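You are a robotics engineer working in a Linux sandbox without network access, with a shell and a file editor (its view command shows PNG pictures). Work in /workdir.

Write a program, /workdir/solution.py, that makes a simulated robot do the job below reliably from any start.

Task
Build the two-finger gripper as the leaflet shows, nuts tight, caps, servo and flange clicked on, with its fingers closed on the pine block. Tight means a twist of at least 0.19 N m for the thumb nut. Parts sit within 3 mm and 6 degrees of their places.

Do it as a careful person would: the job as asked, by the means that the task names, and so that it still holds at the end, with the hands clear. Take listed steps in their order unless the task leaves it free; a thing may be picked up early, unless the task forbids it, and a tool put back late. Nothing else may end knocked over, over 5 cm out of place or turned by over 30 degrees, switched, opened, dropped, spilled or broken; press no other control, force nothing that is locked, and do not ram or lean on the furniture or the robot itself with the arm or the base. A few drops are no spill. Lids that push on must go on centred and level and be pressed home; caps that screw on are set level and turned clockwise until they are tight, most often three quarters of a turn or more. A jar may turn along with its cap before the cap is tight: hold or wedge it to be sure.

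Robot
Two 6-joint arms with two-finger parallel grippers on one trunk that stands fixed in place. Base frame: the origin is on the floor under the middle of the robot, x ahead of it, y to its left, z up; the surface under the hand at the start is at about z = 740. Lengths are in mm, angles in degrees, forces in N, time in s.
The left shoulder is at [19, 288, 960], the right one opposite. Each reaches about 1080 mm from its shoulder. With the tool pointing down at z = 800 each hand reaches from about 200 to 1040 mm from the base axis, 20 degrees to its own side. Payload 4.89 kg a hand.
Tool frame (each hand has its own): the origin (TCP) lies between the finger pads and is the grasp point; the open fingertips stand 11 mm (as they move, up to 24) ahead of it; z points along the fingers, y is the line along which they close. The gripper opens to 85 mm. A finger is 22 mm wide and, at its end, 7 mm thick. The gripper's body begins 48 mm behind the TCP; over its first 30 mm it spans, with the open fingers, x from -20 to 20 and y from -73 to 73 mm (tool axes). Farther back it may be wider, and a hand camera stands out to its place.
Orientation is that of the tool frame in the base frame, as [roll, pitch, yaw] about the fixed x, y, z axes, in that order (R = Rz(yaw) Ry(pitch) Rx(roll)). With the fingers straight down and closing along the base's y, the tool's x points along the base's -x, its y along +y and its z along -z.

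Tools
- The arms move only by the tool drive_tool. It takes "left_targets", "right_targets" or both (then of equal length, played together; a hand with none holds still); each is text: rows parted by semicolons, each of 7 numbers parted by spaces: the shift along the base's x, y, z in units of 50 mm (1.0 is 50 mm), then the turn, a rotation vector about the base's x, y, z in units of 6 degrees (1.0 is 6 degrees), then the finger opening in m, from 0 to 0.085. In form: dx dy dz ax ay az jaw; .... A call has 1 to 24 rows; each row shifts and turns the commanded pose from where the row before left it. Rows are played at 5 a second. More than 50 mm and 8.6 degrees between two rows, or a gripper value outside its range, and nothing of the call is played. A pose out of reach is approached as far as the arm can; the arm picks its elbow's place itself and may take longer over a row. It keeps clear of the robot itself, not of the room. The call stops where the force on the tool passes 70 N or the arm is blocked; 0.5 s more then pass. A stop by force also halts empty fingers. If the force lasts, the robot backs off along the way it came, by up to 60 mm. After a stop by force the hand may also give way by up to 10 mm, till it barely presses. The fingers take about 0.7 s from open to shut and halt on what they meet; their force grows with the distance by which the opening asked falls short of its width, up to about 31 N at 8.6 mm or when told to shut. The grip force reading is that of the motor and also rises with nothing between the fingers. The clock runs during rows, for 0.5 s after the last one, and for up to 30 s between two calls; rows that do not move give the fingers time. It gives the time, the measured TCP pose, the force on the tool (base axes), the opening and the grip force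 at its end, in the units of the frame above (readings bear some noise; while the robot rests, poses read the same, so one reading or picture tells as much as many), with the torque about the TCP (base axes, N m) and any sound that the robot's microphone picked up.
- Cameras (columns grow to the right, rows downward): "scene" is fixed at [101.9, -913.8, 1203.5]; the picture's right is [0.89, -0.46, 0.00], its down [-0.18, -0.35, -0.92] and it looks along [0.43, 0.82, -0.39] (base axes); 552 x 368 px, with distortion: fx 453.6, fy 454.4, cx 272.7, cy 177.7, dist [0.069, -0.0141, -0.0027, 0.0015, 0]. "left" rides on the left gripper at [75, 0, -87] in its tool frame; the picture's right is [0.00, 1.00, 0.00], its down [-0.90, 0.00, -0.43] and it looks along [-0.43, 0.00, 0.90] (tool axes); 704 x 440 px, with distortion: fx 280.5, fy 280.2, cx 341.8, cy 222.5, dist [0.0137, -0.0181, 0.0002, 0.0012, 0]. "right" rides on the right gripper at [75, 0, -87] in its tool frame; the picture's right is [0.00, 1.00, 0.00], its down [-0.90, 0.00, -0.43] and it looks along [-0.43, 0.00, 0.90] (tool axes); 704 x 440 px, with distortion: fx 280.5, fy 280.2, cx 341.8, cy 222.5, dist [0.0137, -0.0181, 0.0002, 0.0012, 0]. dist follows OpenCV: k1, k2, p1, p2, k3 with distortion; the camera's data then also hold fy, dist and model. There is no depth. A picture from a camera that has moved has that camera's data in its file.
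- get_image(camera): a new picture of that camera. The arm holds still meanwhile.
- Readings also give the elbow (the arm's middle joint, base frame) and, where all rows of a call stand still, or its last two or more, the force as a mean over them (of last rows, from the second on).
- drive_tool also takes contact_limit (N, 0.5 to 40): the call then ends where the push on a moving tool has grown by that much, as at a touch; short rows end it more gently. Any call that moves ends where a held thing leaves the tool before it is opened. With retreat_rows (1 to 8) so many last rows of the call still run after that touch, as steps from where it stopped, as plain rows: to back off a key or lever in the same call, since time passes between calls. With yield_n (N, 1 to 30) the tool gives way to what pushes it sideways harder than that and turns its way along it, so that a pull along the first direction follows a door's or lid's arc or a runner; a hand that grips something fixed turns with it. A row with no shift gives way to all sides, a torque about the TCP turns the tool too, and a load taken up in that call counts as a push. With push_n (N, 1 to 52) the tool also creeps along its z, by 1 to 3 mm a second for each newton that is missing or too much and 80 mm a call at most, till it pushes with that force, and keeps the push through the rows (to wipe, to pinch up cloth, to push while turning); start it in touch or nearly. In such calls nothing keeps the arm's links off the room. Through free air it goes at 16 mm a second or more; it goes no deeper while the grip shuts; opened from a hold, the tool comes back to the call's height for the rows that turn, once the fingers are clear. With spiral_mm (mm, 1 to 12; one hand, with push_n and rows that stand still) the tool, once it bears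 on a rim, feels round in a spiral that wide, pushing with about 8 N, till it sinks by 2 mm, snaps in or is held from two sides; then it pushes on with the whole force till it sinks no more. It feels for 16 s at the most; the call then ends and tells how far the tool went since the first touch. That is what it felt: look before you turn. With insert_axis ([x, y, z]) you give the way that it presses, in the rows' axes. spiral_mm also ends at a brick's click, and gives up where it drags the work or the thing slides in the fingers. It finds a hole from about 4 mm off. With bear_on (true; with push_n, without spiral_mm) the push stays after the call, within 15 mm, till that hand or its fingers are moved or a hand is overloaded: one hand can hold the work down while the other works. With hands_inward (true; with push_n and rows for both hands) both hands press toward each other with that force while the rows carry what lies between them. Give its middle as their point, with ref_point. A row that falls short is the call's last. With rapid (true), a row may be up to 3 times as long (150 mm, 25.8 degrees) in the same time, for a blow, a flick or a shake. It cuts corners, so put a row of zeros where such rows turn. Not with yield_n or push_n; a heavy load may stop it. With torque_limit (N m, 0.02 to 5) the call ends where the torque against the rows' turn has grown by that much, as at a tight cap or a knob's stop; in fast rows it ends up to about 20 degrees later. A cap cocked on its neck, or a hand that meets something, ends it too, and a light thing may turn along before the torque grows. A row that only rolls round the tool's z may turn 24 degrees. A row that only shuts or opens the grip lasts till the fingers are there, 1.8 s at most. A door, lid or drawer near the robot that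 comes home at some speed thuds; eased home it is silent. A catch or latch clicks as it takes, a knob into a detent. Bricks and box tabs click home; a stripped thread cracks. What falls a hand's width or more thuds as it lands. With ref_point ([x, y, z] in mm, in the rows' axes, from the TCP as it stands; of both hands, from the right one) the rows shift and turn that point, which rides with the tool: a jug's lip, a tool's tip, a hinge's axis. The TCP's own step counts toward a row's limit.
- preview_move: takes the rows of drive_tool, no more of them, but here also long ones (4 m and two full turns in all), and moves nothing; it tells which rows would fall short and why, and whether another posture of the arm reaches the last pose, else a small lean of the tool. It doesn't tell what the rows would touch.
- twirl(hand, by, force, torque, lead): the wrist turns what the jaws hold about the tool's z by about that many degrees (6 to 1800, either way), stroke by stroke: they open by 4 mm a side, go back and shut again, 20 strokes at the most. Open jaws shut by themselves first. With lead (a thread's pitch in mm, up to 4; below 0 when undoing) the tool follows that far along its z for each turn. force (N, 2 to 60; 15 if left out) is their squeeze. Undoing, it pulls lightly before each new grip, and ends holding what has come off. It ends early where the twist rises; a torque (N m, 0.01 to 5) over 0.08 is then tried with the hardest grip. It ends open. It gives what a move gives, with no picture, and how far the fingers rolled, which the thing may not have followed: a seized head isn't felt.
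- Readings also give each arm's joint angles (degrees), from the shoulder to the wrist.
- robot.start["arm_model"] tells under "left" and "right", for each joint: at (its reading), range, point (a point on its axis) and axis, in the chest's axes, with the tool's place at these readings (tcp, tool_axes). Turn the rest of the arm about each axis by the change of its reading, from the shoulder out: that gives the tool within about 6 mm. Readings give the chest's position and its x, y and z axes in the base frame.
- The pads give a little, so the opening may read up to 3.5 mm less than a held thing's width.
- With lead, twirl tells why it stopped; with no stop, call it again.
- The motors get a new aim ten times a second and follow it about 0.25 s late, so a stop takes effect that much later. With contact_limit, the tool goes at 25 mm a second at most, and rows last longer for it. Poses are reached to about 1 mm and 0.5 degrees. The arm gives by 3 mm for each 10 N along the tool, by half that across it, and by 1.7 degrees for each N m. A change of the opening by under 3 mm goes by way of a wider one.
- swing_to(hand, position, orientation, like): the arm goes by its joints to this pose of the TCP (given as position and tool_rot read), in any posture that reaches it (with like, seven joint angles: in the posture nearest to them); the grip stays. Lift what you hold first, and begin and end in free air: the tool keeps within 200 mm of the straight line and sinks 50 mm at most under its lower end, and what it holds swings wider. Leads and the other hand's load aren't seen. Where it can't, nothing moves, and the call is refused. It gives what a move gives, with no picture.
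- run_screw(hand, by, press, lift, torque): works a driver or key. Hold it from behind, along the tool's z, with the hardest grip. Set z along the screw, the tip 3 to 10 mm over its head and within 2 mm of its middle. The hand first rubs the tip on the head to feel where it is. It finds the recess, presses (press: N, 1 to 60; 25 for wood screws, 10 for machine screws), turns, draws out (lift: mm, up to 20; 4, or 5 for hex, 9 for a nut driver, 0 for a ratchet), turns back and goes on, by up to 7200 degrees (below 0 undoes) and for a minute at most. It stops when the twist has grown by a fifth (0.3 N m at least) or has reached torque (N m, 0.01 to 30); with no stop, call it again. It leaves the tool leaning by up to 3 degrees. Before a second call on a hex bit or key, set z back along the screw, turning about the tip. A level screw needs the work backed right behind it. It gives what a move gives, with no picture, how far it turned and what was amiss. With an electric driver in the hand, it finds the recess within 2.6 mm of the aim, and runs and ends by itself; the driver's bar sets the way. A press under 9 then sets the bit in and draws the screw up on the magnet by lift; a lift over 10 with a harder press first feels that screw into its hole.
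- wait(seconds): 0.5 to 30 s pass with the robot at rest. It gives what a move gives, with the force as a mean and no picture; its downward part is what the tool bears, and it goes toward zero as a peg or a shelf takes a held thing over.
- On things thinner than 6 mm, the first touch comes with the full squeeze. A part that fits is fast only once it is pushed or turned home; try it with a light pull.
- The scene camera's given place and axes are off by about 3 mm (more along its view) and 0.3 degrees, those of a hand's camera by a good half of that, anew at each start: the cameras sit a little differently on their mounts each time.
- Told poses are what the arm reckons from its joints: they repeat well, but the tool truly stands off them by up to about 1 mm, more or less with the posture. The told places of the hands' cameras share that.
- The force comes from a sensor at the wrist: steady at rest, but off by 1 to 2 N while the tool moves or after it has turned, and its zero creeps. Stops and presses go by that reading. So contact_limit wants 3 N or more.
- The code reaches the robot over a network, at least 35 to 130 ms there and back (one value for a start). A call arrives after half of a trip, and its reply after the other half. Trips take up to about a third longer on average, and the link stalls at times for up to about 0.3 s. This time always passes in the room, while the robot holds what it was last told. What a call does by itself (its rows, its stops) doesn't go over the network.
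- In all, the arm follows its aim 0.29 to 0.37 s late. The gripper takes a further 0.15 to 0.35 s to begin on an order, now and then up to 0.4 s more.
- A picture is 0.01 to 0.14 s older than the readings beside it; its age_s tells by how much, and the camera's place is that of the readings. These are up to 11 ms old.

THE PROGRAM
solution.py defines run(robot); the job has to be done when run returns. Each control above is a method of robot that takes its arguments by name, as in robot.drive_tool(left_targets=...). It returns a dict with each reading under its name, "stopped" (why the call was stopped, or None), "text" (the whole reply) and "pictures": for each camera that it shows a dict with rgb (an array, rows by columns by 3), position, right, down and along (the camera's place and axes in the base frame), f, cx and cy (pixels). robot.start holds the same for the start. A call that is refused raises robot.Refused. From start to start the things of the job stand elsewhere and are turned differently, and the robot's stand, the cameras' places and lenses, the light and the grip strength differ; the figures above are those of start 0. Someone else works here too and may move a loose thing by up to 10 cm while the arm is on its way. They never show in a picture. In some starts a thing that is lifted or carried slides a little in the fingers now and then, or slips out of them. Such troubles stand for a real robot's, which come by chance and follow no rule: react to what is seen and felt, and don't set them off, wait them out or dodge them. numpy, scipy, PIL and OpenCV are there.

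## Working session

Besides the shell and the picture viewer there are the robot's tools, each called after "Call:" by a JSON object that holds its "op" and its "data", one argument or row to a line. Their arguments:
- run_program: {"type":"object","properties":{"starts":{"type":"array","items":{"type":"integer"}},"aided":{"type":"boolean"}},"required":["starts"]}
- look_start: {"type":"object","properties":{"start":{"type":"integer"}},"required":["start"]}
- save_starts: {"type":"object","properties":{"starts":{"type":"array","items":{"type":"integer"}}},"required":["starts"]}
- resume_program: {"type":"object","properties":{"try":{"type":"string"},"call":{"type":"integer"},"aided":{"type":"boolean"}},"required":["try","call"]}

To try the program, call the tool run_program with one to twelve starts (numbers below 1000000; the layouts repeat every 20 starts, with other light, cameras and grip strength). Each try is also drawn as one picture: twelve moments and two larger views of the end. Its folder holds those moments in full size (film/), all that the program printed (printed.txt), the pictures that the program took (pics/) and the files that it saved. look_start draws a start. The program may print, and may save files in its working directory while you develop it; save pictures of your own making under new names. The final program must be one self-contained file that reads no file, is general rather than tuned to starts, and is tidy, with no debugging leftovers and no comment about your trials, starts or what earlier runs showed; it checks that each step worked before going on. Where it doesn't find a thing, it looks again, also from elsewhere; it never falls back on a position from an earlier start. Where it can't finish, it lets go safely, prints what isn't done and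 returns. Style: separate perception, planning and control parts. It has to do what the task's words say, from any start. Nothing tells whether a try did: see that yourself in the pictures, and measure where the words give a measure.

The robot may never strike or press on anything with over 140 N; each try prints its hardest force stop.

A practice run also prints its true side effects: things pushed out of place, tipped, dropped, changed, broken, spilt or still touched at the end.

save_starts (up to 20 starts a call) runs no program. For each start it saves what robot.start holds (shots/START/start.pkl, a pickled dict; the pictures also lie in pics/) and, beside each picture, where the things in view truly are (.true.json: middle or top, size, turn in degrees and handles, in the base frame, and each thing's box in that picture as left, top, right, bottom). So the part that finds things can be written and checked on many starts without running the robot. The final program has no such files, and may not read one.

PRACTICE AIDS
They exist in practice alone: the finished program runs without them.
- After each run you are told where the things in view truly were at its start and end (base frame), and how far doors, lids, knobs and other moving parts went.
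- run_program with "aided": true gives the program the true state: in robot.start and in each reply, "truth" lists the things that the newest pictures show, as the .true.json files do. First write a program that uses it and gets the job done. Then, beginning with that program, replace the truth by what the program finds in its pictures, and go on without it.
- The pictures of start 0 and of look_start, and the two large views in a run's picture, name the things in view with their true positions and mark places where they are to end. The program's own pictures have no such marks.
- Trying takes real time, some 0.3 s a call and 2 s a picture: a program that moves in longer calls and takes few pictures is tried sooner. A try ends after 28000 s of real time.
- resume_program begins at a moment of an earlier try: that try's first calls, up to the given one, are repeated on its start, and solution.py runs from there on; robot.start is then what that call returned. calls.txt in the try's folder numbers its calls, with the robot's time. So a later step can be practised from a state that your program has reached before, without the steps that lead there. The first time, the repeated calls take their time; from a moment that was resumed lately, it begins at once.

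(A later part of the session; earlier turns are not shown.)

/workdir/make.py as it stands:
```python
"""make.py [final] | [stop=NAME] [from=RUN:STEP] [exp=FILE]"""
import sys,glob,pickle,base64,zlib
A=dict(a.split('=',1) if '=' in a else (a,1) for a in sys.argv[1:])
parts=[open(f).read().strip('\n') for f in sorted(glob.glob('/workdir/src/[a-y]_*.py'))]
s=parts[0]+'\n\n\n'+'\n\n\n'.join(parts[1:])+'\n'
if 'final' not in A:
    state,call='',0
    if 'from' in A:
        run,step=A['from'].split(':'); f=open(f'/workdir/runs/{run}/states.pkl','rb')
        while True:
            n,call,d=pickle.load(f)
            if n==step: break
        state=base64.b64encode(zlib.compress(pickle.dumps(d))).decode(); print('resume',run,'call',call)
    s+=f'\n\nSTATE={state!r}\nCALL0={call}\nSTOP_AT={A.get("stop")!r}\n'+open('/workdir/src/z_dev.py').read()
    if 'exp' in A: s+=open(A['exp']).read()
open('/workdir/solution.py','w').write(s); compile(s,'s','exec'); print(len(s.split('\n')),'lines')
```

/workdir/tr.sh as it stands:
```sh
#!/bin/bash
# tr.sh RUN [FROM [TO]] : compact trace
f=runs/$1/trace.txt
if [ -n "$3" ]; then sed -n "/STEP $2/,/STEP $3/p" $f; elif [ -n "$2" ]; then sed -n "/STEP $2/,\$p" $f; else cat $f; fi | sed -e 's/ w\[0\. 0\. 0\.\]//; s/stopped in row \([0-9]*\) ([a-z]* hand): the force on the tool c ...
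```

```bash
cd /workdir && W=220 ./tr.sh 022_start54 "blue gear link" | sed -n '8,22p'; python make.py; grep -n "slid\|slip" runs/022_start54/printed.txt | head
```

```text
 100 t218.3 l n4 d[ 0.1 -0.03 -15. ] w[0. 0. 0.01] j28.0 -> [614.7 361.2 805.3] y-132.5 F [-1.6, 0.5, 0.7] o 27.5 0.1 
 settled [ 0.69 -0.29 0.03] [ 0.15 -0.14 -0.1 ]
 101 t220.6 l n8 d[ 0. 0. -39.97] j28.0 {'cl': 5.0} -> [615.1 361.2 764.7] y-132.5 F [0.2, 0.4, 0.2] o 27.5 0.0 
 102 t222.3 l n3 d[0. 0. 0.] j4.0 -> [615.1 361.2 764.8] y-132.5 F [-0.1, -0.1, 0.0] o 16.1 40.8 
 103 LOOK 27 ['take', 'do', 'build', 'stepwise']
 held [-0.03 0.01 0.33 0.02 0.36 -0.29] 0.77
 104 t223.8 l n2 d[ 0. 0. 14.] j4.0 {'cl': 14} -> [615. 361.2 779.3] y-132.5 F [0.2, 0.0, -0.9] o 16.1 40.7 
 105 t228.2 l n17 d[ -69.67 -300.13 31.44] w[-0.33 0.02 84.43] j4.0 -> [545.1 61.4 810. ] y-48.2 F [3.2, -0.7, -1.0] o 7.9 31.1 
TROUBLE 105 the blue gear link has shifted in the jaws
 107 t234.8 l n18 d[ 72.9 288.6 -6.83] w[ 0. 0. 18.36] j4.0 -> [617.3 349. 803.8] y-29.7 F [4.2, -1.7, -1.1] o 7.9 30.9 
 108 t237.2 l n14 d[ 0. 0. -41.] j4.0 {'cl': 4} -> [617.8 348.8 785.7] y-29.6 F [0.6, 0.5, 0.8] o 7.9 30.3 STOP r9 
 109 t238.3 l n1 d[0. 0. 0.] j22.0 -> [617.8 348.7 785.7] y-29.6 F [0.1, 0.5, 0.2] o 21.6 0.0 
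 110 t239.3 l n1 d[-0.17 0.1 20. ] j22.0 -> [617.4 348.8 805.5] y-29.6 F [0.5, 0.5, -0.7] o 21.6 0.3 
TROUBLE 110 the blue gear link was put down
 111 t240.4 l n2 d[ 0. 0. 63.33] j22.0 -> [617.3 349.8 868.8] y-29.6 F [0.2, 0.6, -0.8] o 21.6 0.0 
2594 lines
```

Call:
{"op": "run_program", "data": {
  "starts": [43,50,51,52,53,55,56,57,58,59,60,70]
}}

```text
start 43: the program ran to its end; ended at 1255 s after 558 calls; force stops 0; side effects: none; picture: runs/023_start43/film.png
truly, at the start (base frame, mm): blue gear link middle [619.0, 290.0, 754.0], turned -122.0 degrees; plain link middle [277.0, 235.0, 754.0], turned -96.0 degrees; blue finger middle [385.0, 208.0, 756.0], turned 179.0 degrees; finger pad middle [523.0, 271.0, 752.0], turned 28.0 degrees; red gear link middle [633.0, -310.0, 754.0], turned 46.0 degrees; plain link middle [376.0, -200.0, 754.0], turned -56.0 degrees; red finger middle [416.0, -402.0, 756.0], turned -106.0 degrees; finger pad middle [310.0, -325.0, 752.0], turned 118.0 degrees; drive pinion middle [349.0, 86.0, 752.0], turned -88.0 degrees; gear cover middle [401.0, 355.0, 747.0], turned -144.0 degrees; pine block middle [653.0, -507.0, 786.0], turned 2.0 degrees; pivot cap middle [638.0, 16.0, 748.0], turned -140.0 degrees; pivot cap middle [497.0, 169.0, 748.0], turned -98.0 degrees; thumb nut middle [616.0, 128.0, 749.0], turned 143.0 degrees; pivot cap middle [385.0, -33.0, 748.0], turned -130.0 degrees; pivot cap middle [366.0, -139.0, 748.0], turned 51.0 degrees
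truly, at the end (base frame, mm): blue gear link middle [528.0, -26.0, 770.0], turned -59.0 degrees; plain link middle [469.0, -71.0, 770.0], turned -121.0 degrees; blue finger middle [540.0, -111.0, 782.0], turned -91.0 degrees; finger pad middle [457.0, -156.0, 788.0], turned -90.0 degrees; red gear link middle [462.0, -26.0, 770.0], turned -121.0 degrees; plain link middle [521.0, -71.0, 770.0], turned -60.0 degrees; red finger middle [449.0, -111.0, 782.0], turned -90.0 degrees; finger pad middle [532.0, -156.0, 788.0], turned -90.0 degrees; gear cover middle [495.0, 2.0, 774.0], turned -90.0 degrees; pine block middle [494.0, -175.0, 796.0], turned -90.0 degrees; pivot cap middle [535.0, -94.0, 784.0], turned 163.0 degrees; pivot cap middle [443.0, -57.0, 784.0], turned 93.0 degrees; thumb nut middle [495.0, -68.0, 783.0], turned 105.0 degrees; pivot cap middle [455.0, -94.0, 784.0], turned -180.0 degrees; pivot cap middle [547.0, -57.0, 784.0], turned 69.0 degrees; thumb nut middle [495.0, 72.0, 783.0], turned 29.0 degrees
calls 558 step end real 1965

start 50: the program ran to its end; ended at 1301 s after 532 calls; force stops 0; side effects: none; picture: runs/023_start50/film.png
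truly, at the start (base frame, mm): blue gear link middle [615.0, 294.0, 754.0], turned -102.0 degrees; plain link middle [328.0, 253.0, 754.0], turned 8.0 degrees; blue finger middle [314.0, 72.0, 756.0], turned 93.0 degrees; finger pad middle [640.0, 384.0, 752.0], turned -135.0 degrees; red gear link middle [533.0, -284.0, 754.0], turned 161.0 degrees; plain link middle [349.0, -372.0, 754.0], turned -36.0 degrees; red finger middle [427.0, -293.0, 756.0], turned 87.0 degrees; finger pad middle [323.0, -231.0, 752.0], turned 102.0 degrees; drive pinion middle [369.0, 80.0, 752.0], turned -18.0 degrees; gear cover middle [492.0, 589.0, 747.0], turned -23.0 degrees; pine block middle [591.0, -452.0, 786.0], turned -104.0 degrees; pivot cap middle [576.0, 388.0, 748.0], turned -67.0 degrees; pivot cap middle [631.0, 54.0, 748.0], turned 34.0 degrees; thumb nut middle [347.0, -82.0, 749.0], turned -66.0 degrees; pivot cap middle [274.0, -48.0, 748.0], turned -80.0 degrees; pivot cap middle [632.0, -96.0, 748.0], turned -86.0 degrees
truly, at the end (base frame, mm): blue gear link middle [531.0, 77.0, 770.0], turned -47.0 degrees; plain link middle [465.0, 33.0, 770.0], turned -132.0 degrees; blue finger middle [314.0, 72.0, 756.0], turned 93.0 degrees; finger pad middle [640.0, 384.0, 752.0], turned -135.0 degrees; red gear link middle [459.0, 76.0, 770.0], turned -132.0 degrees; plain link middle [526.0, 33.0, 770.0], turned -48.0 degrees; red finger middle [427.0, -293.0, 756.0], turned 87.0 degrees; finger pad middle [323.0, -231.0, 752.0], turned 102.0 degrees; gear cover middle [495.0, 102.0, 774.0], turned -90.0 degrees; pine block middle [591.0, -452.0, 786.0], turned -104.0 degrees; pivot cap middle [576.0, 388.0, 748.0], turned -67.0 degrees; pivot cap middle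 [631.0, 54.0, 748.0], turned 34.0 degrees; thumb nut middle [360.0, -30.0, 749.0], turned -27.0 degrees; pivot cap middle [274.0, -48.0, 748.0], turned -80.0 degrees; pivot cap middle [632.0, -96.0, 748.0], turned -86.0 degrees; wrist flange middle [488.0, -404.0, 766.0], turned -119.0 degrees
Stopped: the thumb nut has slipped. Not done: mounting the front thumb nut, mounting the flange, mounting the servo, mounting the red finger, mounting the blue finger, mounting the rear red cap, mounting the front red cap, mounting the rear blue cap, mounting the front blue cap, mounting the red pad, mounting the blue pad, mounting the pine block, closing the fingers.
calls 532 step front thumb nut real 2063

start 51: the program ran to its end; ended at 1241 s after 544 calls; force stops 0; side effects: none; picture: runs/023_start51/film.png
truly, at the start (base frame, mm): blue gear link middle [373.0, 379.0, 754.0], turned -159.0 degrees; plain link middle [506.0, 322.0, 754.0], turned -122.0 degrees; blue finger middle [415.0, 141.0, 756.0], turned -99.0 degrees; finger pad middle [501.0, 226.0, 752.0], turned -75.0 degrees; red gear link middle [565.0, -409.0, 754.0], turned 4.0 degrees; plain link middle [538.0, -315.0, 754.0], turned -179.0 degrees; red finger middle [417.0, -393.0, 756.0], turned 144.0 degrees; finger pad middle [458.0, -496.0, 752.0], turned 40.0 degrees; drive pinion middle [623.0, -116.0, 752.0], turned 81.0 degrees; gear cover middle [312.0, 36.0, 747.0], turned -101.0 degrees; pine block middle [422.0, -612.0, 786.0], turned 69.0 degrees; pivot cap middle [550.0, 153.0, 748.0], turned 121.0 degrees; pivot cap middle [512.0, 158.0, 748.0], turned -147.0 degrees; thumb nut middle [615.0, -194.0, 749.0], turned 163.0 degrees; pivot cap middle [285.0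, -266.0, 748.0], turned -41.0 degrees; pivot cap middle [304.0, -565.0, 748.0], turned -57.0 degrees
truly, at the end (base frame, mm): blue gear link middle [528.0, -76.0, 770.0], turned -60.0 degrees; plain link middle [469.0, -120.0, 770.0], turned -121.0 degrees; blue finger middle [540.0, -161.0, 782.0], turned -91.0 degrees; finger pad middle [532.0, -205.0, 788.0], turned 90.0 degrees; red gear link middle [461.0, -75.0, 770.0], turned -121.0 degrees; plain link middle [521.0, -120.0, 770.0], turned -60.0 degrees; red finger middle [449.0, -161.0, 782.0], turned -90.0 degrees; finger pad middle [457.0, -205.0, 788.0], turned 90.0 degrees; gear cover middle [495.0, -48.0, 774.0], turned -90.0 degrees; pine block middle [494.0, -225.0, 796.0], turned 90.0 degrees; pivot cap middle [547.0, -107.0, 784.0], turned 110.0 degrees; pivot cap middle [455.0, -144.0, 784.0], turned -167.0 degrees; thumb nut middle [495.0, -118.0, 783.0], turned 149.0 degrees; pivot cap middle [534.0, -144.0, 784.0], turned -8.0 degrees; pivot cap middle [442.0, -107.0, 784.0], turned -31.0 degrees; thumb nut middle [495.0, 22.0, 783.0], turned 37.0 degrees
calls 544 step end real 1948

start 52: the program ran to its end; ended at 1154 s after 526 calls; force stops 0; side effects: none; picture: runs/023_start52/film.png
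truly, at the start (base frame, mm): blue gear link middle [555.0, 632.0, 754.0], turned -161.0 degrees; plain link middle [680.0, 330.0, 754.0], turned 108.0 degrees; blue finger middle [579.0, 439.0, 756.0], turned -43.0 degrees; finger pad middle [462.0, 385.0, 752.0], turned -119.0 degrees; red gear link middle [701.0, -181.0, 754.0], turned 101.0 degrees; plain link middle [578.0, -138.0, 754.0], turned -177.0 degrees; red finger middle [505.0, -224.0, 756.0], turned -92.0 degrees; finger pad middle [526.0, -403.0, 752.0], turned 71.0 degrees; drive pinion middle [402.0, 123.0, 752.0], turned 38.0 degrees; gear cover middle [819.0, 452.0, 747.0], turned -62.0 degrees; pine block middle [601.0, -313.0, 786.0], turned -9.0 degrees; pivot cap middle [449.0, 327.0, 748.0], turned 31.0 degrees; pivot cap middle [529.0, 358.0, 748.0], turned 122.0 degrees; thumb nut middle [454.0, 38.0, 749.0], turned 132.0 degrees; pivot cap middle [381.0, -109.0, 748.0], turned 132.0 degrees; pivot cap middle [463.0, -37.0, 748.0], turned 15.0 degrees
truly, at the end (base frame, mm): blue gear link middle [628.0, 124.0, 770.0], turned -60.0 degrees; plain link middle [621.0, 79.0, 770.0], turned -60.0 degrees; blue finger middle [640.0, 38.0, 782.0], turned -91.0 degrees; finger pad middle [557.0, -5.0, 788.0], turned 90.0 degrees; red gear link middle [562.0, 125.0, 770.0], turned -121.0 degrees; red finger middle [549.0, 39.0, 782.0], turned -90.0 degrees; finger pad middle [632.0, -7.0, 788.0], turned 90.0 degrees; drive pinion middle [607.0, 177.0, 768.0], turned 98.0 degrees; gear cover middle [595.0, 152.0, 774.0], turned -90.0 degrees; pine block middle [594.0, -25.0, 796.0], turned 90.0 degrees; pivot cap middle [543.0, 93.0, 784.0], turned 71.0 degrees; pivot cap middle [555.0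, 56.0, 784.0], turned 102.0 degrees; thumb nut middle [595.0, 222.0, 783.0], turned -145.0 degrees; pivot cap middle [646.0, 92.0, 784.0], turned 151.0 degrees; pivot cap middle [634.0, 55.0, 784.0], turned -41.0 degrees; thumb nut middle [595.0, 82.0, 783.0], turned 121.0 degrees
calls 526 step end real 1815

start 53: the program ran to its end; ended at 1341 s after 593 calls; force stops 0; side effects: none; picture: runs/023_start53/film.png
truly, at the start (base frame, mm): blue gear link middle [700.0, 352.0, 754.0], turned -56.0 degrees; plain link middle [639.0, 154.0, 754.0], turned -86.0 degrees; blue finger middle [508.0, 326.0, 756.0], turned -22.0 degrees; finger pad middle [350.0, 14.0, 752.0], turned -151.0 degrees; red gear link middle [587.0, -272.0, 754.0], turned -165.0 degrees; plain link middle [289.0, -35.0, 754.0], turned -109.0 degrees; red finger middle [439.0, -277.0, 756.0], turned -26.0 degrees; finger pad middle [319.0, -334.0, 752.0], turned -115.0 degrees; drive pinion middle [396.0, 295.0, 752.0], turned 89.0 degrees; gear cover middle [590.0, 471.0, 747.0], turned 1.0 degrees; pine block middle [393.0, -494.0, 786.0], turned -75.0 degrees; pivot cap middle [325.0, 195.0, 748.0], turned -31.0 degrees; pivot cap middle [351.0, 252.0, 748.0], turned -24.0 degrees; thumb nut middle [294.0, -125.0, 749.0], turned 102.0 degrees; pivot cap middle [344.0, -90.0, 748.0], turned -34.0 degrees; pivot cap middle [460.0, -350.0, 748.0], turned -174.0 degrees
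truly, at the end (base frame, mm): blue gear link middle [528.0, 24.0, 770.0], turned -59.0 degrees; plain link middle [521.0, -21.0, 770.0], turned -59.0 degrees; blue finger middle [541.0, -61.0, 782.0], turned -90.0 degrees; finger pad middle [458.0, -106.0, 788.0], turned -90.0 degrees; red gear link middle [461.0, 24.0, 770.0], turned -121.0 degrees; plain link middle [469.0, -21.0, 770.0], turned -120.0 degrees; red finger middle [450.0, -61.0, 782.0], turned -89.0 degrees; finger pad middle [533.0, -106.0, 788.0], turned -90.0 degrees; drive pinion middle [507.0, 77.0, 768.0], turned 98.0 degrees; gear cover middle [495.0, 52.0, 774.0], turned -90.0 degrees; pine block middle [496.0, -125.0, 796.0], turned -90.0 degrees; pivot cap middle [443.0, -7.0, 784.0], turned 25.0 degrees; pivot cap middle [455.0, -44.0, 784.0], turned -43.0 degrees; thumb nut middle [495.0, -18.0, 783.0], turned 74.0 degrees; pivot cap middle [547.0, -7.0, 784.0], turned -88.0 degrees; pivot cap middle [535.0, -44.0, 784.0], turned -123.0 degrees
calls 593 step end real 2055

start 55: the program ran to its end; ended at 1213 s after 510 calls; force stops 0; side effects: none; picture: runs/023_start55/film.png
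truly, at the start (base frame, mm): blue gear link middle [658.0, 279.0, 754.0], turned 5.0 degrees; plain link middle [795.0, 304.0, 754.0], turned -139.0 degrees; blue finger middle [548.0, 330.0, 756.0], turned -85.0 degrees; finger pad middle [761.0, 397.0, 752.0], turned -62.0 degrees; red gear link middle [728.0, -304.0, 754.0], turned 75.0 degrees; plain link middle [631.0, -470.0, 754.0], turned -65.0 degrees; red finger middle [543.0, -354.0, 756.0], turned 23.0 degrees; finger pad middle [758.0, -422.0, 752.0], turned -8.0 degrees; drive pinion middle [462.0, 215.0, 752.0], turned 157.0 degrees; gear cover middle [531.0, 481.0, 747.0], turned -31.0 degrees; pine block middle [519.0, -544.0, 786.0], turned 50.0 degrees; pivot cap middle [415.0, -49.0, 748.0], turned -124.0 degrees; pivot cap middle [679.0, 200.0, 748.0], turned -163.0 degrees; thumb nut middle [474.0, -42.0, 749.0], turned 155.0 degrees; pivot cap middle [494.0, -245.0, 748.0], turned 102.0 degrees; pivot cap middle [423.0, -258.0, 748.0], turned -78.0 degrees
truly, at the end (base frame, mm): blue gear link middle [628.0, 24.0, 770.0], turned -59.0 degrees; plain link middle [621.0, -21.0, 770.0], turned -60.0 degrees; blue finger middle [640.0, -61.0, 782.0], turned -91.0 degrees; finger pad middle [632.0, -106.0, 788.0], turned 90.0 degrees; red gear link middle [561.0, 25.0, 770.0], turned -122.0 degrees; plain link middle [569.0, -20.0, 770.0], turned -122.0 degrees; red finger middle [549.0, -61.0, 782.0], turned -89.0 degrees; finger pad middle [557.0, -105.0, 788.0], turned 90.0 degrees; gear cover middle [595.0, 52.0, 774.0], turned -90.0 degrees; pine block middle [594.0, -125.0, 796.0], turned 90.0 degrees; pivot cap middle [542.0, -7.0, 784.0], turned -24.0 degrees; pivot cap middle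 [635.0, -44.0, 784.0], turned 171.0 degrees; thumb nut middle [595.0, -18.0, 783.0], turned 129.0 degrees; pivot cap middle [647.0, -7.0, 784.0], turned 76.0 degrees; pivot cap middle [554.0, -44.0, 784.0], turned -9.0 degrees; thumb nut middle [595.0, 122.0, 783.0], turned 143.0 degrees
calls 510 step end real 1836

start 56: the program ran to its end; ended at 1123 s after 486 calls; force stops 0; side effects: none; picture: runs/023_start56/film.png
truly, at the start (base frame, mm): blue gear link middle [649.0, 341.0, 754.0], turned -3.0 degrees; plain link middle [715.0, 214.0, 754.0], turned -37.0 degrees; blue finger middle [422.0, 397.0, 756.0], turned 64.0 degrees; finger pad middle [605.0, 506.0, 752.0], turned -69.0 degrees; red gear link middle [735.0, -141.0, 754.0], turned -59.0 degrees; plain link middle [672.0, -274.0, 754.0], turned -39.0 degrees; red finger middle [448.0, -104.0, 756.0], turned -87.0 degrees; finger pad middle [465.0, -244.0, 752.0], turned -61.0 degrees; drive pinion middle [432.0, 60.0, 752.0], turned -95.0 degrees; gear cover middle [587.0, 603.0, 747.0], turned 9.0 degrees; pine block middle [475.0, -353.0, 786.0], turned 155.0 degrees; pivot cap middle [397.0, 148.0, 748.0], turned 117.0 degrees; pivot cap middle [418.0, 299.0, 748.0], turned -168.0 degrees; thumb nut middle [563.0, 324.0, 749.0], turned -94.0 degrees; pivot cap middle [740.0, -31.0, 748.0], turned 48.0 degrees; pivot cap middle [387.0, -81.0, 748.0], turned 44.0 degrees
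truly, at the end (base frame, mm): blue gear link middle [629.0, 124.0, 770.0], turned -59.0 degrees; plain link middle [569.0, 80.0, 770.0], turned -121.0 degrees; blue finger middle [641.0, 39.0, 782.0], turned -91.0 degrees; finger pad middle [632.0, -5.0, 788.0], turned 90.0 degrees; red gear link middle [562.0, 124.0, 770.0], turned -121.0 degrees; plain link middle [621.0, 79.0, 770.0], turned -59.0 degrees; red finger middle [550.0, 39.0, 782.0], turned -89.0 degrees; finger pad middle [557.0, -5.0, 788.0], turned -90.0 degrees; drive pinion middle [607.0, 177.0, 768.0], turned -11.0 degrees; gear cover middle [596.0, 152.0, 774.0], turned -90.0 degrees; pine block middle [595.0, -25.0, 796.0], turned 90.0 degrees; pivot cap middle [543.0, 93.0, 784.0], turned -173.0 degrees; pivot cap middle [555.0, 56.0, 784.0], turned -173.0 degrees; thumb nut middle [595.0, 222.0, 783.0], turned -44.0 degrees; pivot cap middle [635.0, 56.0, 784.0], turned -6.0 degrees; pivot cap middle [648.0, 93.0, 784.0], turned -10.0 degrees
calls 486 step end real 1747

start 57: the program ran to its end; ended at 1259 s after 528 calls; force stops 0; side effects: none; picture: runs/023_start57/film.png
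truly, at the start (base frame, mm): blue gear link middle [506.0, 327.0, 754.0], turned -91.0 degrees; plain link middle [329.0, 357.0, 754.0], turned 97.0 degrees; blue finger middle [569.0, 236.0, 756.0], turned -178.0 degrees; finger pad middle [680.0, 259.0, 752.0], turned 76.0 degrees; red gear link middle [535.0, -248.0, 754.0], turned -143.0 degrees; plain link middle [664.0, -83.0, 754.0], turned -48.0 degrees; red finger middle [488.0, -382.0, 756.0], turned -171.0 degrees; finger pad middle [364.0, -510.0, 752.0], turned -165.0 degrees; drive pinion middle [688.0, 106.0, 752.0], turned 27.0 degrees; gear cover middle [467.0, 472.0, 747.0], turned -140.0 degrees; pine block middle [615.0, -416.0, 786.0], turned 102.0 degrees; pivot cap middle [432.0, 236.0, 748.0], turned 174.0 degrees; pivot cap middle [424.0, -73.0, 748.0], turned 76.0 degrees; thumb nut middle [396.0, -151.0, 749.0], turned 34.0 degrees; pivot cap middle [386.0, -38.0, 748.0], turned 124.0 degrees; pivot cap middle [388.0, -458.0, 748.0], turned -55.0 degrees
truly, at the end (base frame, mm): blue gear link middle [579.0, 25.0, 770.0], turned -58.0 degrees; plain link middle [571.0, -20.0, 770.0], turned -58.0 degrees; blue finger middle [591.0, -61.0, 782.0], turned -91.0 degrees; finger pad middle [583.0, -105.0, 788.0], turned -90.0 degrees; red gear link middle [512.0, 24.0, 770.0], turned -121.0 degrees; plain link middle [519.0, -21.0, 770.0], turned -120.0 degrees; red finger middle [500.0, -61.0, 782.0], turned -89.0 degrees; finger pad middle [508.0, -106.0, 788.0], turned -90.0 degrees; gear cover middle [545.0, 51.0, 774.0], turned -90.0 degrees; pine block middle [545.0, -125.0, 796.0], turned 90.0 degrees; pivot cap middle [586.0, -44.0, 784.0], turned -165.0 degrees; pivot cap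 middle [505.0, -44.0, 784.0], turned 148.0 degrees; thumb nut middle [545.0, -18.0, 783.0], turned 31.0 degrees; pivot cap middle [598.0, -7.0, 784.0], turned 69.0 degrees; pivot cap middle [493.0, -8.0, 784.0], turned 47.0 degrees; thumb nut middle [545.0, 122.0, 783.0], turned -45.0 degrees
calls 528 step end real 1934

start 58: the program ran to its end; ended at 1296 s after 548 calls; force stops 0; side effects: none; picture: runs/023_start58/film.png
truly, at the start (base frame, mm): blue gear link middle [711.0, 389.0, 754.0], turned -9.0 degrees; plain link middle [362.0, 262.0, 754.0], turned 154.0 degrees; blue finger middle [508.0, 283.0, 756.0], turned 167.0 degrees; finger pad middle [374.0, 321.0, 752.0], turned 92.0 degrees; red gear link middle [640.0, -367.0, 754.0], turned -102.0 degrees; plain link middle [509.0, -321.0, 754.0], turned 10.0 degrees; red finger middle [398.0, -464.0, 756.0], turned 96.0 degrees; finger pad middle [548.0, -183.0, 752.0], turned 14.0 degrees; drive pinion middle [369.0, -224.0, 752.0], turned 116.0 degrees; gear cover middle [603.0, 560.0, 747.0], turned -51.0 degrees; pine block middle [504.0, -452.0, 786.0], turned 180.0 degrees; pivot cap middle [386.0, 382.0, 748.0], turned 71.0 degrees; pivot cap middle [392.0, 203.0, 748.0], turned 155.0 degrees; thumb nut middle [620.0, 281.0, 749.0], turned 154.0 degrees; pivot cap middle [456.0, -219.0, 748.0], turned -17.0 degrees; pivot cap middle [355.0, -147.0, 748.0], turned 153.0 degrees
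truly, at the end (base frame, mm): blue gear link middle [578.0, 74.0, 770.0], turned -59.0 degrees; plain link middle [571.0, 29.0, 770.0], turned -59.0 degrees; blue finger middle [591.0, -11.0, 782.0], turned -90.0 degrees; finger pad middle [583.0, -55.0, 788.0], turned -90.0 degrees; red gear link middle [512.0, 74.0, 770.0], turned -121.0 degrees; plain link middle [519.0, 29.0, 770.0], turned -120.0 degrees; red finger middle [500.0, -11.0, 782.0], turned -89.0 degrees; finger pad middle [508.0, -56.0, 788.0], turned 90.0 degrees; gear cover middle [545.0, 102.0, 774.0], turned -90.0 degrees; pine block middle [546.0, -75.0, 796.0], turned 90.0 degrees; pivot cap middle [505.0, 6.0, 784.0], turned 22.0 degrees; pivot cap middle [493.0, 43.0, 784.0], turned -150.0 degrees; thumb nut middle [545.0, 172.0, 783.0], turned -168.0 degrees; pivot cap middle [597.0, 43.0, 784.0], turned -12.0 degrees; pivot cap middle [585.0, 6.0, 784.0], turned 129.0 degrees; thumb nut middle [545.0, 32.0, 783.0], turned 93.0 degrees
calls 548 step end real 1955

start 59: the program ran to its end; ended at 1189 s after 523 calls; force stops 0; side effects: none; picture: runs/023_start59/film.png
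truly, at the start (base frame, mm): blue gear link middle [697.0, 488.0, 754.0], turned 65.0 degrees; plain link middle [388.0, 449.0, 754.0], turned 79.0 degrees; blue finger middle [531.0, 424.0, 756.0], turned 56.0 degrees; finger pad middle [398.0, 207.0, 752.0], turned 109.0 degrees; red gear link middle [594.0, -243.0, 754.0], turned -16.0 degrees; plain link middle [459.0, -331.0, 754.0], turned -66.0 degrees; red finger middle [669.0, -431.0, 756.0], turned 86.0 degrees; finger pad middle [525.0, -169.0, 752.0], turned -179.0 degrees; drive pinion middle [713.0, 56.0, 752.0], turned 56.0 degrees; gear cover middle [516.0, 582.0, 747.0], turned 29.0 degrees; pine block middle [422.0, -195.0, 786.0], turned -164.0 degrees; pivot cap middle [728.0, 207.0, 748.0], turned -66.0 degrees; pivot cap middle [443.0, 391.0, 748.0], turned -73.0 degrees; thumb nut middle [787.0, 349.0, 749.0], turned -176.0 degrees; pivot cap middle [462.0, 37.0, 748.0], turned 43.0 degrees; pivot cap middle [430.0, -67.0, 748.0], turned 152.0 degrees
truly, at the end (base frame, mm): blue gear link middle [628.0, 124.0, 770.0], turned -59.0 degrees; plain link middle [621.0, 79.0, 770.0], turned -60.0 degrees; blue finger middle [640.0, 38.0, 782.0], turned -91.0 degrees; finger pad middle [556.0, -5.0, 788.0], turned 90.0 degrees; red gear link middle [561.0, 125.0, 770.0], turned -122.0 degrees; plain link middle [568.0, 80.0, 770.0], turned -122.0 degrees; red finger middle [548.0, 39.0, 782.0], turned -90.0 degrees; finger pad middle [632.0, -6.0, 788.0], turned -90.0 degrees; drive pinion middle [607.0, 177.0, 769.0], turned 97.0 degrees; gear cover middle [595.0, 151.0, 774.0], turned -90.0 degrees; pine block middle [594.0, -25.0, 796.0], turned -90.0 degrees; pivot cap middle [635.0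, 55.0, 784.0], turned -165.0 degrees; pivot cap middle [554.0, 56.0, 784.0], turned -93.0 degrees; thumb nut middle [595.0, 82.0, 783.0], turned 130.0 degrees; pivot cap middle [542.0, 93.0, 784.0], turned 112.0 degrees; pivot cap middle [647.0, 92.0, 784.0], turned 128.0 degrees
calls 523 step end real 1857

start 60: the program ran to its end; ended at 1417 s after 606 calls; force stops 0; side effects: none; picture: runs/023_start60/film.png
truly, at the start (base frame, mm): blue gear link middle [634.0, 258.0, 754.0], turned -97.0 degrees; plain link middle [645.0, 93.0, 754.0], turned 78.0 degrees; blue finger middle [379.0, 376.0, 756.0], turned -88.0 degrees; finger pad middle [444.0, 510.0, 752.0], turned -44.0 degrees; red gear link middle [599.0, -393.0, 754.0], turned 5.0 degrees; plain link middle [332.0, -60.0, 754.0], turned -9.0 degrees; red finger middle [505.0, -260.0, 756.0], turned 20.0 degrees; finger pad middle [466.0, -498.0, 752.0], turned 132.0 degrees; drive pinion middle [352.0, -118.0, 752.0], turned 160.0 degrees; gear cover middle [626.0, 419.0, 747.0], turned -154.0 degrees; pine block middle [453.0, -404.0, 786.0], turned -92.0 degrees; pivot cap middle [360.0, 8.0, 748.0], turned 128.0 degrees; pivot cap middle [361.0, 192.0, 748.0], turned 32.0 degrees; thumb nut middle [392.0, -207.0, 749.0], turned 164.0 degrees; pivot cap middle [369.0, -302.0, 748.0], turned -111.0 degrees; pivot cap middle [601.0, -325.0, 748.0], turned -31.0 degrees
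truly, at the end (base frame, mm): blue gear link middle [528.0, 74.0, 770.0], turned -59.0 degrees; plain link middle [521.0, 29.0, 770.0], turned -59.0 degrees; blue finger middle [540.0, -11.0, 782.0], turned -91.0 degrees; finger pad middle [457.0, -56.0, 788.0], turned 90.0 degrees; red gear link middle [462.0, 74.0, 770.0], turned -120.0 degrees; plain link middle [469.0, 29.0, 770.0], turned -120.0 degrees; red finger middle [450.0, -12.0, 782.0], turned -90.0 degrees; gear cover middle [496.0, 102.0, 774.0], turned -90.0 degrees; pine block middle [495.0, -75.0, 796.0], turned -90.0 degrees; pivot cap middle [443.0, 42.0, 784.0], turned -160.0 degrees; pivot cap middle [455.0, 5.0, 784.0], turned 45.0 degrees; pivot cap middle [547.0, 43.0, 784.0], turned -107.0 degrees; pivot cap middle [535.0, 6.0, 784.0], turned 33.0 degrees; thumb nut middle [495.0, 32.0, 783.0], turned -79.0 degrees
calls 606 step end real 2114

start 70: the program ran to its end; ended at 1373 s after 585 calls; force stops 0; side effects: none; picture: runs/023_start70/film.png
truly, at the start (base frame, mm): blue gear link middle [615.0, 294.0, 754.0], turned -102.0 degrees; plain link middle [328.0, 253.0, 754.0], turned 8.0 degrees; blue finger middle [314.0, 72.0, 756.0], turned 93.0 degrees; finger pad middle [640.0, 384.0, 752.0], turned -135.0 degrees; red gear link middle [533.0, -284.0, 754.0], turned 161.0 degrees; plain link middle [349.0, -372.0, 754.0], turned -36.0 degrees; red finger middle [427.0, -293.0, 756.0], turned 87.0 degrees; finger pad middle [323.0, -231.0, 752.0], turned 102.0 degrees; drive pinion middle [369.0, 80.0, 752.0], turned -18.0 degrees; gear cover middle [492.0, 589.0, 747.0], turned -23.0 degrees; pine block middle [591.0, -452.0, 786.0],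 turned -104.0 degrees; pivot cap middle [576.0, 388.0, 748.0], turned -67.0 degrees; pivot cap middle [631.0, 54.0, 748.0], turned 34.0 degrees; thumb nut middle [347.0, -82.0, 749.0], turned -66.0 degrees; pivot cap middle [274.0, -48.0, 748.0], turned -80.0 degrees; pivot cap middle [632.0, -96.0, 748.0], turned -86.0 degrees
truly, at the end (base frame, mm): blue gear link middle [528.0, 74.0, 770.0], turned -59.0 degrees; plain link middle [469.0, 29.0, 770.0], turned -120.0 degrees; blue finger middle [541.0, -11.0, 782.0], turned -90.0 degrees; finger pad middle [533.0, -55.0, 788.0], turned 90.0 degrees; red gear link middle [462.0, 74.0, 770.0], turned -121.0 degrees; plain link middle [521.0, 29.0, 770.0], turned -59.0 degrees; red finger middle [450.0, -11.0, 782.0], turned -89.0 degrees; finger pad middle [458.0, -56.0, 788.0], turned 90.0 degrees; gear cover middle [495.0, 102.0, 774.0], turned -90.0 degrees; pine block middle [496.0, -75.0, 796.0], turned -90.0 degrees; pivot cap middle [455.0, 6.0, 784.0], turned 113.0 degrees; pivot cap middle [548.0, 43.0, 784.0], turned 25.0 degrees; thumb nut middle [495.0, 32.0, 783.0], turned -76.0 degrees; pivot cap middle [443.0, 43.0, 784.0], turned 5.0 degrees; pivot cap middle [536.0, 6.0, 784.0], turned 10.0 degrees; thumb nut middle [495.0, 172.0, 783.0], turned -103.0 degrees
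calls 585 step end real 2134
```

```bash
cd /workdir; for f in runs/023_*; do echo $f $(grep TROUBLE $f/trace.txt | cut -d' ' -f3- | sed 's/^the //' | tr '\n' ';') P$(grep -c PREVIEW $f/trace.txt); done; sed -n '/STEP rear thumb/,$p' runs/023_start50/trace.txt | grep -E "pick|TROUBLE|STEP|hunt|PREV" | cut -c1-150
```

```text
runs/023_start43 plain link was put down;flange was put down; P1
runs/023_start50 thumb nut has slipped;thumb nut was put down;thumb nut was put down;thumb nut was put down;thumb nut was put down;thumb nut was put down;thumb nut was put down;thumb nut was put down;thumb nut was put down;thumb nut was put down;thumb nut was put down;thumb nut was put down;thumb nut was put down;thumb nut has slipped;thumb nut was put down; P0
runs/023_start51 blue gear link was put down;plain link was put down; P8
runs/023_start52 red finger was put down; P0
runs/023_start53 red finger has shifted in the jaws;red finger was put down;red finger couldn't be taken;finger pad was put down; P0
runs/023_start55 red gear link was put down; P0
runs/023_start56 P0
runs/023_start57 plain link was put down; P0
runs/023_start58 red finger was put down;red finger has slipped; P0
runs/023_start59 flange was put down; P0
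runs/023_start60 flange was put down;red finger doesn't go home;red finger was put down; P0
runs/023_start70 blue gear link has slipped;blue gear link was put down;pivot cap has slipped;pivot cap was put down; P0
STEP rear thumb nut call 172 real 474 cpu 29
 pick left [292.85 183.33 747.82] yaw -90 tilt 0 cost 1.2 gap 6 pinch [0. 0. 4.] -90 
 pick left [292.7  183.08 747.82] yaw -90 tilt 0 cost 0.1 gap 6 pinch [0. 0. 4.] -90 
STEP front thumb nut call 195 real 803 cpu 31
 pick left [346.72 -82.01 747.82] yaw -45 tilt 0 cost 2.4 gap 6 pinch [0. 0. 4.] -45 
 pick left [346.7  -81.66 747.82] yaw -45 tilt 0 cost 0.9 gap 6 pinch [0. 0. 4.] -45 
TROUBLE 205 the thumb nut has slipped
   209 LOOK 46 ['look_from', 'look_down', 'look_round', 'hunt']
   211 LOOK 47 ['look_from', 'look_round', 'hunt', 'find']
   213 LOOK 48 ['look_from', 'look_round', 'hunt', 'find']
   215 LOOK 49 ['look_from', 'look_round', 'hunt', 'find']
 hunt thumb nut site [430.4  -17.86] -> [368.26 -14.05 744.03] bed [ 103.63 -127.04    5.22] tilt 3 low -4.1 grade 0.79
   217 LOOK 50 ['look_from', 'look_down', 'look_round', 'hunt']
   219 LOOK 51 ['look_from', 'look_round', 'hunt', 'find']
   221 LOOK 52 ['look_from', 'look_round', 'hunt', 'find']
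   223 LOOK 53 ['look_from', 'look_round', 'hunt', 'find']
 hunt thumb nut site [368.26 -14.05] -> [368.25 -12.65 746.16] bed [ 102.23 -127.06    7.35] tilt 14 low -3.2 grade 0.78
 pick left [368.25 -12.65 746.16] yaw -115 tilt 0 cost 26.6 gap 6 pinch [0.29 1.64 4.7 ] 80 RELAY
 pick left [368.02 -12.62 746.16] yaw -115 tilt 0 cost 25.1 gap 6 pinch [0.29 1.64 4.7 ] 80 RELAY
TROUBLE 241 the thumb nut was put down
   244 LOOK 58 ['look_from', 'look_down', 'look_round', 'hunt']
   246 LOOK 59 ['look_from', 'look_round', 'hunt', 'find']
   248 LOOK 60 ['look_from', 'look_round', 'hunt', 'find']
   250 LOOK 61 ['look_from', 'look_round', 'hunt', 'find']
 hunt thumb nut site [360.15 -29.88] -> [360.41 -30.49 743.65] bed [ 120.06 -134.91    4.84] tilt 4 low -4.7 grade 0.78
 pick left [360.41 -30.49 743.65] yaw -177 tilt 4 cost 28.1 gap 6 pinch [-0.1  -0.05  8.5 ] -154 RELAY
 pick left [360.1  -29.87 743.65] yaw -177 tilt 4 cost 27.8 gap 6 pinch [-0.1  -0.05  8.5 ] -154 RELAY
TROUBLE 265 the thumb nut was put down
   269 LOOK 64 ['look_from', 'look_down', 'look_round', 'hunt']
   271 LOOK 65 ['look_from', 'look_round', 'hunt', 'find']
   273 LOOK 66 ['look_from', 'look_round', 'hunt', 'find']
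   275 LOOK 67 ['look_from', 'look_round', 'hunt', 'find']
 hunt thumb nut site [359.45 -29.86] -> [359.04 -30.36 743.47] bed [ 119.94 -136.28    4.66] tilt 1 low -4.5 grade 0.78
 pick left [359.04 -30.36 743.47] yaw -159 tilt 1 cost 27.4 gap 6 pinch [0.01 0.07 8.5 ] -99 RELAY
 pick left [358.71 -30.07 743.47] yaw -159 tilt 1 cost 27.3 gap 6 pinch [0.01 0.07 8.5 ] -99 RELAY
TROUBLE 289 the thumb nut was put down
   292 LOOK 70 ['look_from', 'look_down', 'look_round', 'hunt']
   294 LOOK 71 ['look_from', 'look_round', 'hunt', 'find']
   296 LOOK 72 ['look_from', 'look_round', 'hunt', 'find']
   298 LOOK 73 ['look_from', 'look_round', 'hunt', 'find']
 hunt thumb nut site [359.61 -30.23] -> [360.57 -31.01 743.78] bed [ 120.59 -134.75    4.96] tilt 6 low -4.8 grade 0.78
 pick left [360.57 -31.01 743.78] yaw -170 tilt 5 cost 28.3 gap 6 pinch [-0.15  0.05  8.5 ] 161 RELAY
 pick left [360.07 -30.5  743.78] yaw -170 tilt 5 cost 28.1 gap 6 pinch [-0.15  0.05  8.5 ] 161 RELAY
TROUBLE 314 the thumb nut was put down
   318 LOOK 76 ['look_from', 'look_down', 'look_round', 'hunt']
   320 LOOK 77 ['look_from', 'look_round', 'hunt', 'find']
   322 LOOK 78 ['look_from', 'look_round', 'hunt', 'find']
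   324 LOOK 79 ['look_from', 'look_round', 'hunt', 'find']
 hunt thumb nut site [359.17 -29.67] -> [360.79 -30.59 744.16] bed [ 120.17 -134.53    5.35] tilt 8 low -4.6 grade 0.78
 pick left [360.79 -30.59 744.16] yaw -71 tilt 0 cost 26.8 gap 6 pinch [-0.05  0.98  4.57] -87 RELAY
 pick left [360.17 -29.75 744.16] yaw -71 tilt 0 cost 25.2 gap 6 pinch [-0.05  0.98  4.57] -87 RELAY
TROUBLE 339 the thumb nut was put down
   342 LOOK 82 ['look_from', 'look_down', 'look_round', 'hunt']
   344 LOOK 83 ['look_from', 'look_round', 'hunt', 'find']
   346 LOOK 84 ['look_from', 'look_round', 'hunt', 'find']
   348 LOOK 85 ['look_from', 'look_round', 'hunt', 'find']
 hunt thumb nut site [360.25 -30.06] -> [360.38 -30.95 744.07] bed [ 120.52 -134.94    5.25] tilt 7 low -4.6 grade 0.79
 pick left [360.38 -30.95 744.07] yaw -102 tilt 0 cost 26.2 gap 6 pinch [-0.4   0.74  4.55] -62 RELAY
 pick left [360.42 -30.03 744.07] yaw -102 tilt 0 cost 25.2 gap 6 pinch [-0.4   0.74  4.55] -62 RELAY
TROUBLE 363 the thumb nut was put down
   366 LOOK 88 ['look_from', 'look_down', 'look_round', 'hunt']
   368 LOOK 89 ['look_from', 'look_round', 'hunt', 'find']
   370 LOOK 90 ['look_from', 'look_round', 'hunt', 'find']
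   372 LOOK 91 ['look_from', 'look_round', 'hunt', 'find']
 hunt thumb nut site [360.19 -30.14] -> [360.96 -29.94 743.45] bed [ 119.51 -134.36    4.64] tilt 2 low -4.6 grade 0.78
 pick left [360.96 -29.94 743.45] yaw -156 tilt 0 cost 27.3 gap 6 pinch [ 0.07 -0.05  8.5 ] -37 RELAY
 pick left [360.61 -29.52 743.45] yaw -156 tilt 0 cost 27.2 gap 6 pinch [ 0.07 -0.05  8.5 ] -37 RELAY
TROUBLE 386 the thumb nut was put down
   389 LOOK 94 ['look_from', 'look_down', 'look_round', 'hunt']
   391 LOOK 95 ['look_from', 'look_round', 'hunt', 'find']
   393 LOOK 96 ['look_from', 'look_round', 'hunt', 'find']
   395 LOOK 97 ['look_from', 'look_round', 'hunt', 'find']
 hunt thumb nut site [360.35 -30.39] -> [362.36 -31.84 746.45] bed [ 121.42 -132.96    7.64] tilt 18 low -3.2 grade 0.77
 pick left [362.36 -31.84 746.45] yaw -29 tilt 0 cost 27.4 gap 6 pinch [0.39 2.08 4.83] -101 RELAY
 pick left [362.18 -31.47 746.45] yaw -29 tilt 0 cost 25.1 gap 6 pinch [0.39 2.08 4.83] -101 RELAY
TROUBLE 410 the thumb nut was put down
   413 LOOK 100 ['look_from', 'look_down', 'look_round', 'hunt']
   415 LOOK 101 ['look_from', 'look_round', 'hunt', 'find']
   417 LOOK 102 ['look_from', 'look_round', 'hunt', 'find']
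   419 LOOK 103 ['look_from', 'look_round', 'hunt', 'find']
 hunt thumb nut site [360.49 -29.97] -> [358.07 -31.83 743.73] bed [ 121.41 -137.26    4.92] tilt 5 low -4.7 grade 0.79
 pick left [358.07 -31.83 743.73] yaw -160 tilt 4 cost 28.0 gap 6 pinch [-0.12  0.01  8.5 ] 175 RELAY
 pick left [357.47 -31.33 743.73] yaw -160 tilt 4 cost 27.9 gap 6 pinch [-0.12  0.01  8.5 ] 175 RELAY
TROUBLE 434 the thumb nut was put down
   437 LOOK 106 ['look_from', 'look_down', 'look_round', 'hunt']
   439 LOOK 107 ['look_from', 'look_round', 'hunt', 'find']
   441 LOOK 108 ['look_from', 'look_round', 'hunt', 'find']
   443 LOOK 109 ['look_from', 'look_round', 'hunt', 'find']
 hunt thumb nut site [360.52 -29.81] -> [362.28 -32.47 747.03] bed [ 122.04 -133.04    8.21] tilt 19 low -2.7 grade 0.78
 pick left [362.28 -32.47 747.03] yaw -56 tilt 0 cost 27.0 gap 6 pinch [0.01 2.25 4.87] -90 RELAY
 pick left [361.92 -31.78 747.03] yaw -56 tilt 0 cost 25.2 gap 6 pinch [0.01 2.25 4.87] -90 RELAY
TROUBLE 458 the thumb nut was put down
   461 LOOK 112 ['look_from', 'look_down', 'look_round', 'hunt']
   463 LOOK 113 ['look_from', 'look_round', 'hunt', 'find']
   465 LOOK 114 ['look_from', 'look_round', 'hunt', 'find']
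   467 LOOK 115 ['look_from', 'look_round', 'hunt', 'find']
 hunt thumb nut site [359.78 -30.48] -> [356.55 -32.29 743.4 ] bed [ 121.86 -138.77    4.58] tilt 2 low -4.7 grade 0.78
 pick left [356.55 -32.29 743.4 ] yaw -171 tilt 1 cost 27.6 gap 6 pinch [-0.04  0.09  8.5 ] -64 RELAY
 pick left [356.21 -32.08 743.4 ] yaw -171 tilt 1 cost 27.3 gap 6 pinch [-0.04  0.09  8.5 ] -64 RELAY
TROUBLE 481 the thumb nut was put down
   485 LOOK 118 ['look_from', 'look_down', 'look_round', 'hunt']
   487 LOOK 119 ['look_from', 'look_round', 'hunt', 'find']
   489 LOOK 120 ['look_from', 'look_round', 'hunt', 'find']
   491 LOOK 121 ['look_from', 'look_round', 'hunt', 'find']
 hunt thumb nut site [360.1  -30.11] -> [361.81 -30.06 743.51] bed [ 119.63 -133.5     4.69] tilt 3 low -4.7 grade 0.77
 pick left [361.81 -30.06 743.51] yaw -151 tilt 2 cost 27.8 gap 6 pinch [0.07 0.01 8.5 ] 12 RELAY
 pick left [361.56 -30.01 743.51] yaw -151 tilt 2 cost 27.6 gap 6 pinch [0.07 0.01 8.5 ] 12 RELAY
TROUBLE 506 the thumb nut was put down
   509 LOOK 124 ['look_from', 'look_down', 'look_round', 'hunt']
   511 LOOK 125 ['look_from', 'look_round', 'hunt', 'find']
   513 LOOK 126 ['look_from', 'look_round', 'hunt', 'find']
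   515 LOOK 127 ['look_from', 'look_round', 'hunt', 'find']
 hunt thumb nut site [359.46 -30.11] -> [359.6  -30.75 743.8 ] bed [ 120.33 -135.72    4.99] tilt 6 low -4.7 grade 0.78
 pick left [359.6  -30.75 743.8 ] yaw -160 tilt 5 cost 28.1 gap 6 pinch [0.07 0.14 8.5 ] -118 RELAY
 pick left [358.03 -31.87 743.8 ] yaw -160 tilt 5 cost 28.1 gap 6 pinch [0.07 0.14 8.5 ] -118 RELAY
TROUBLE 525 the thumb nut has slipped
TROUBLE 530 the thumb nut was put down
```

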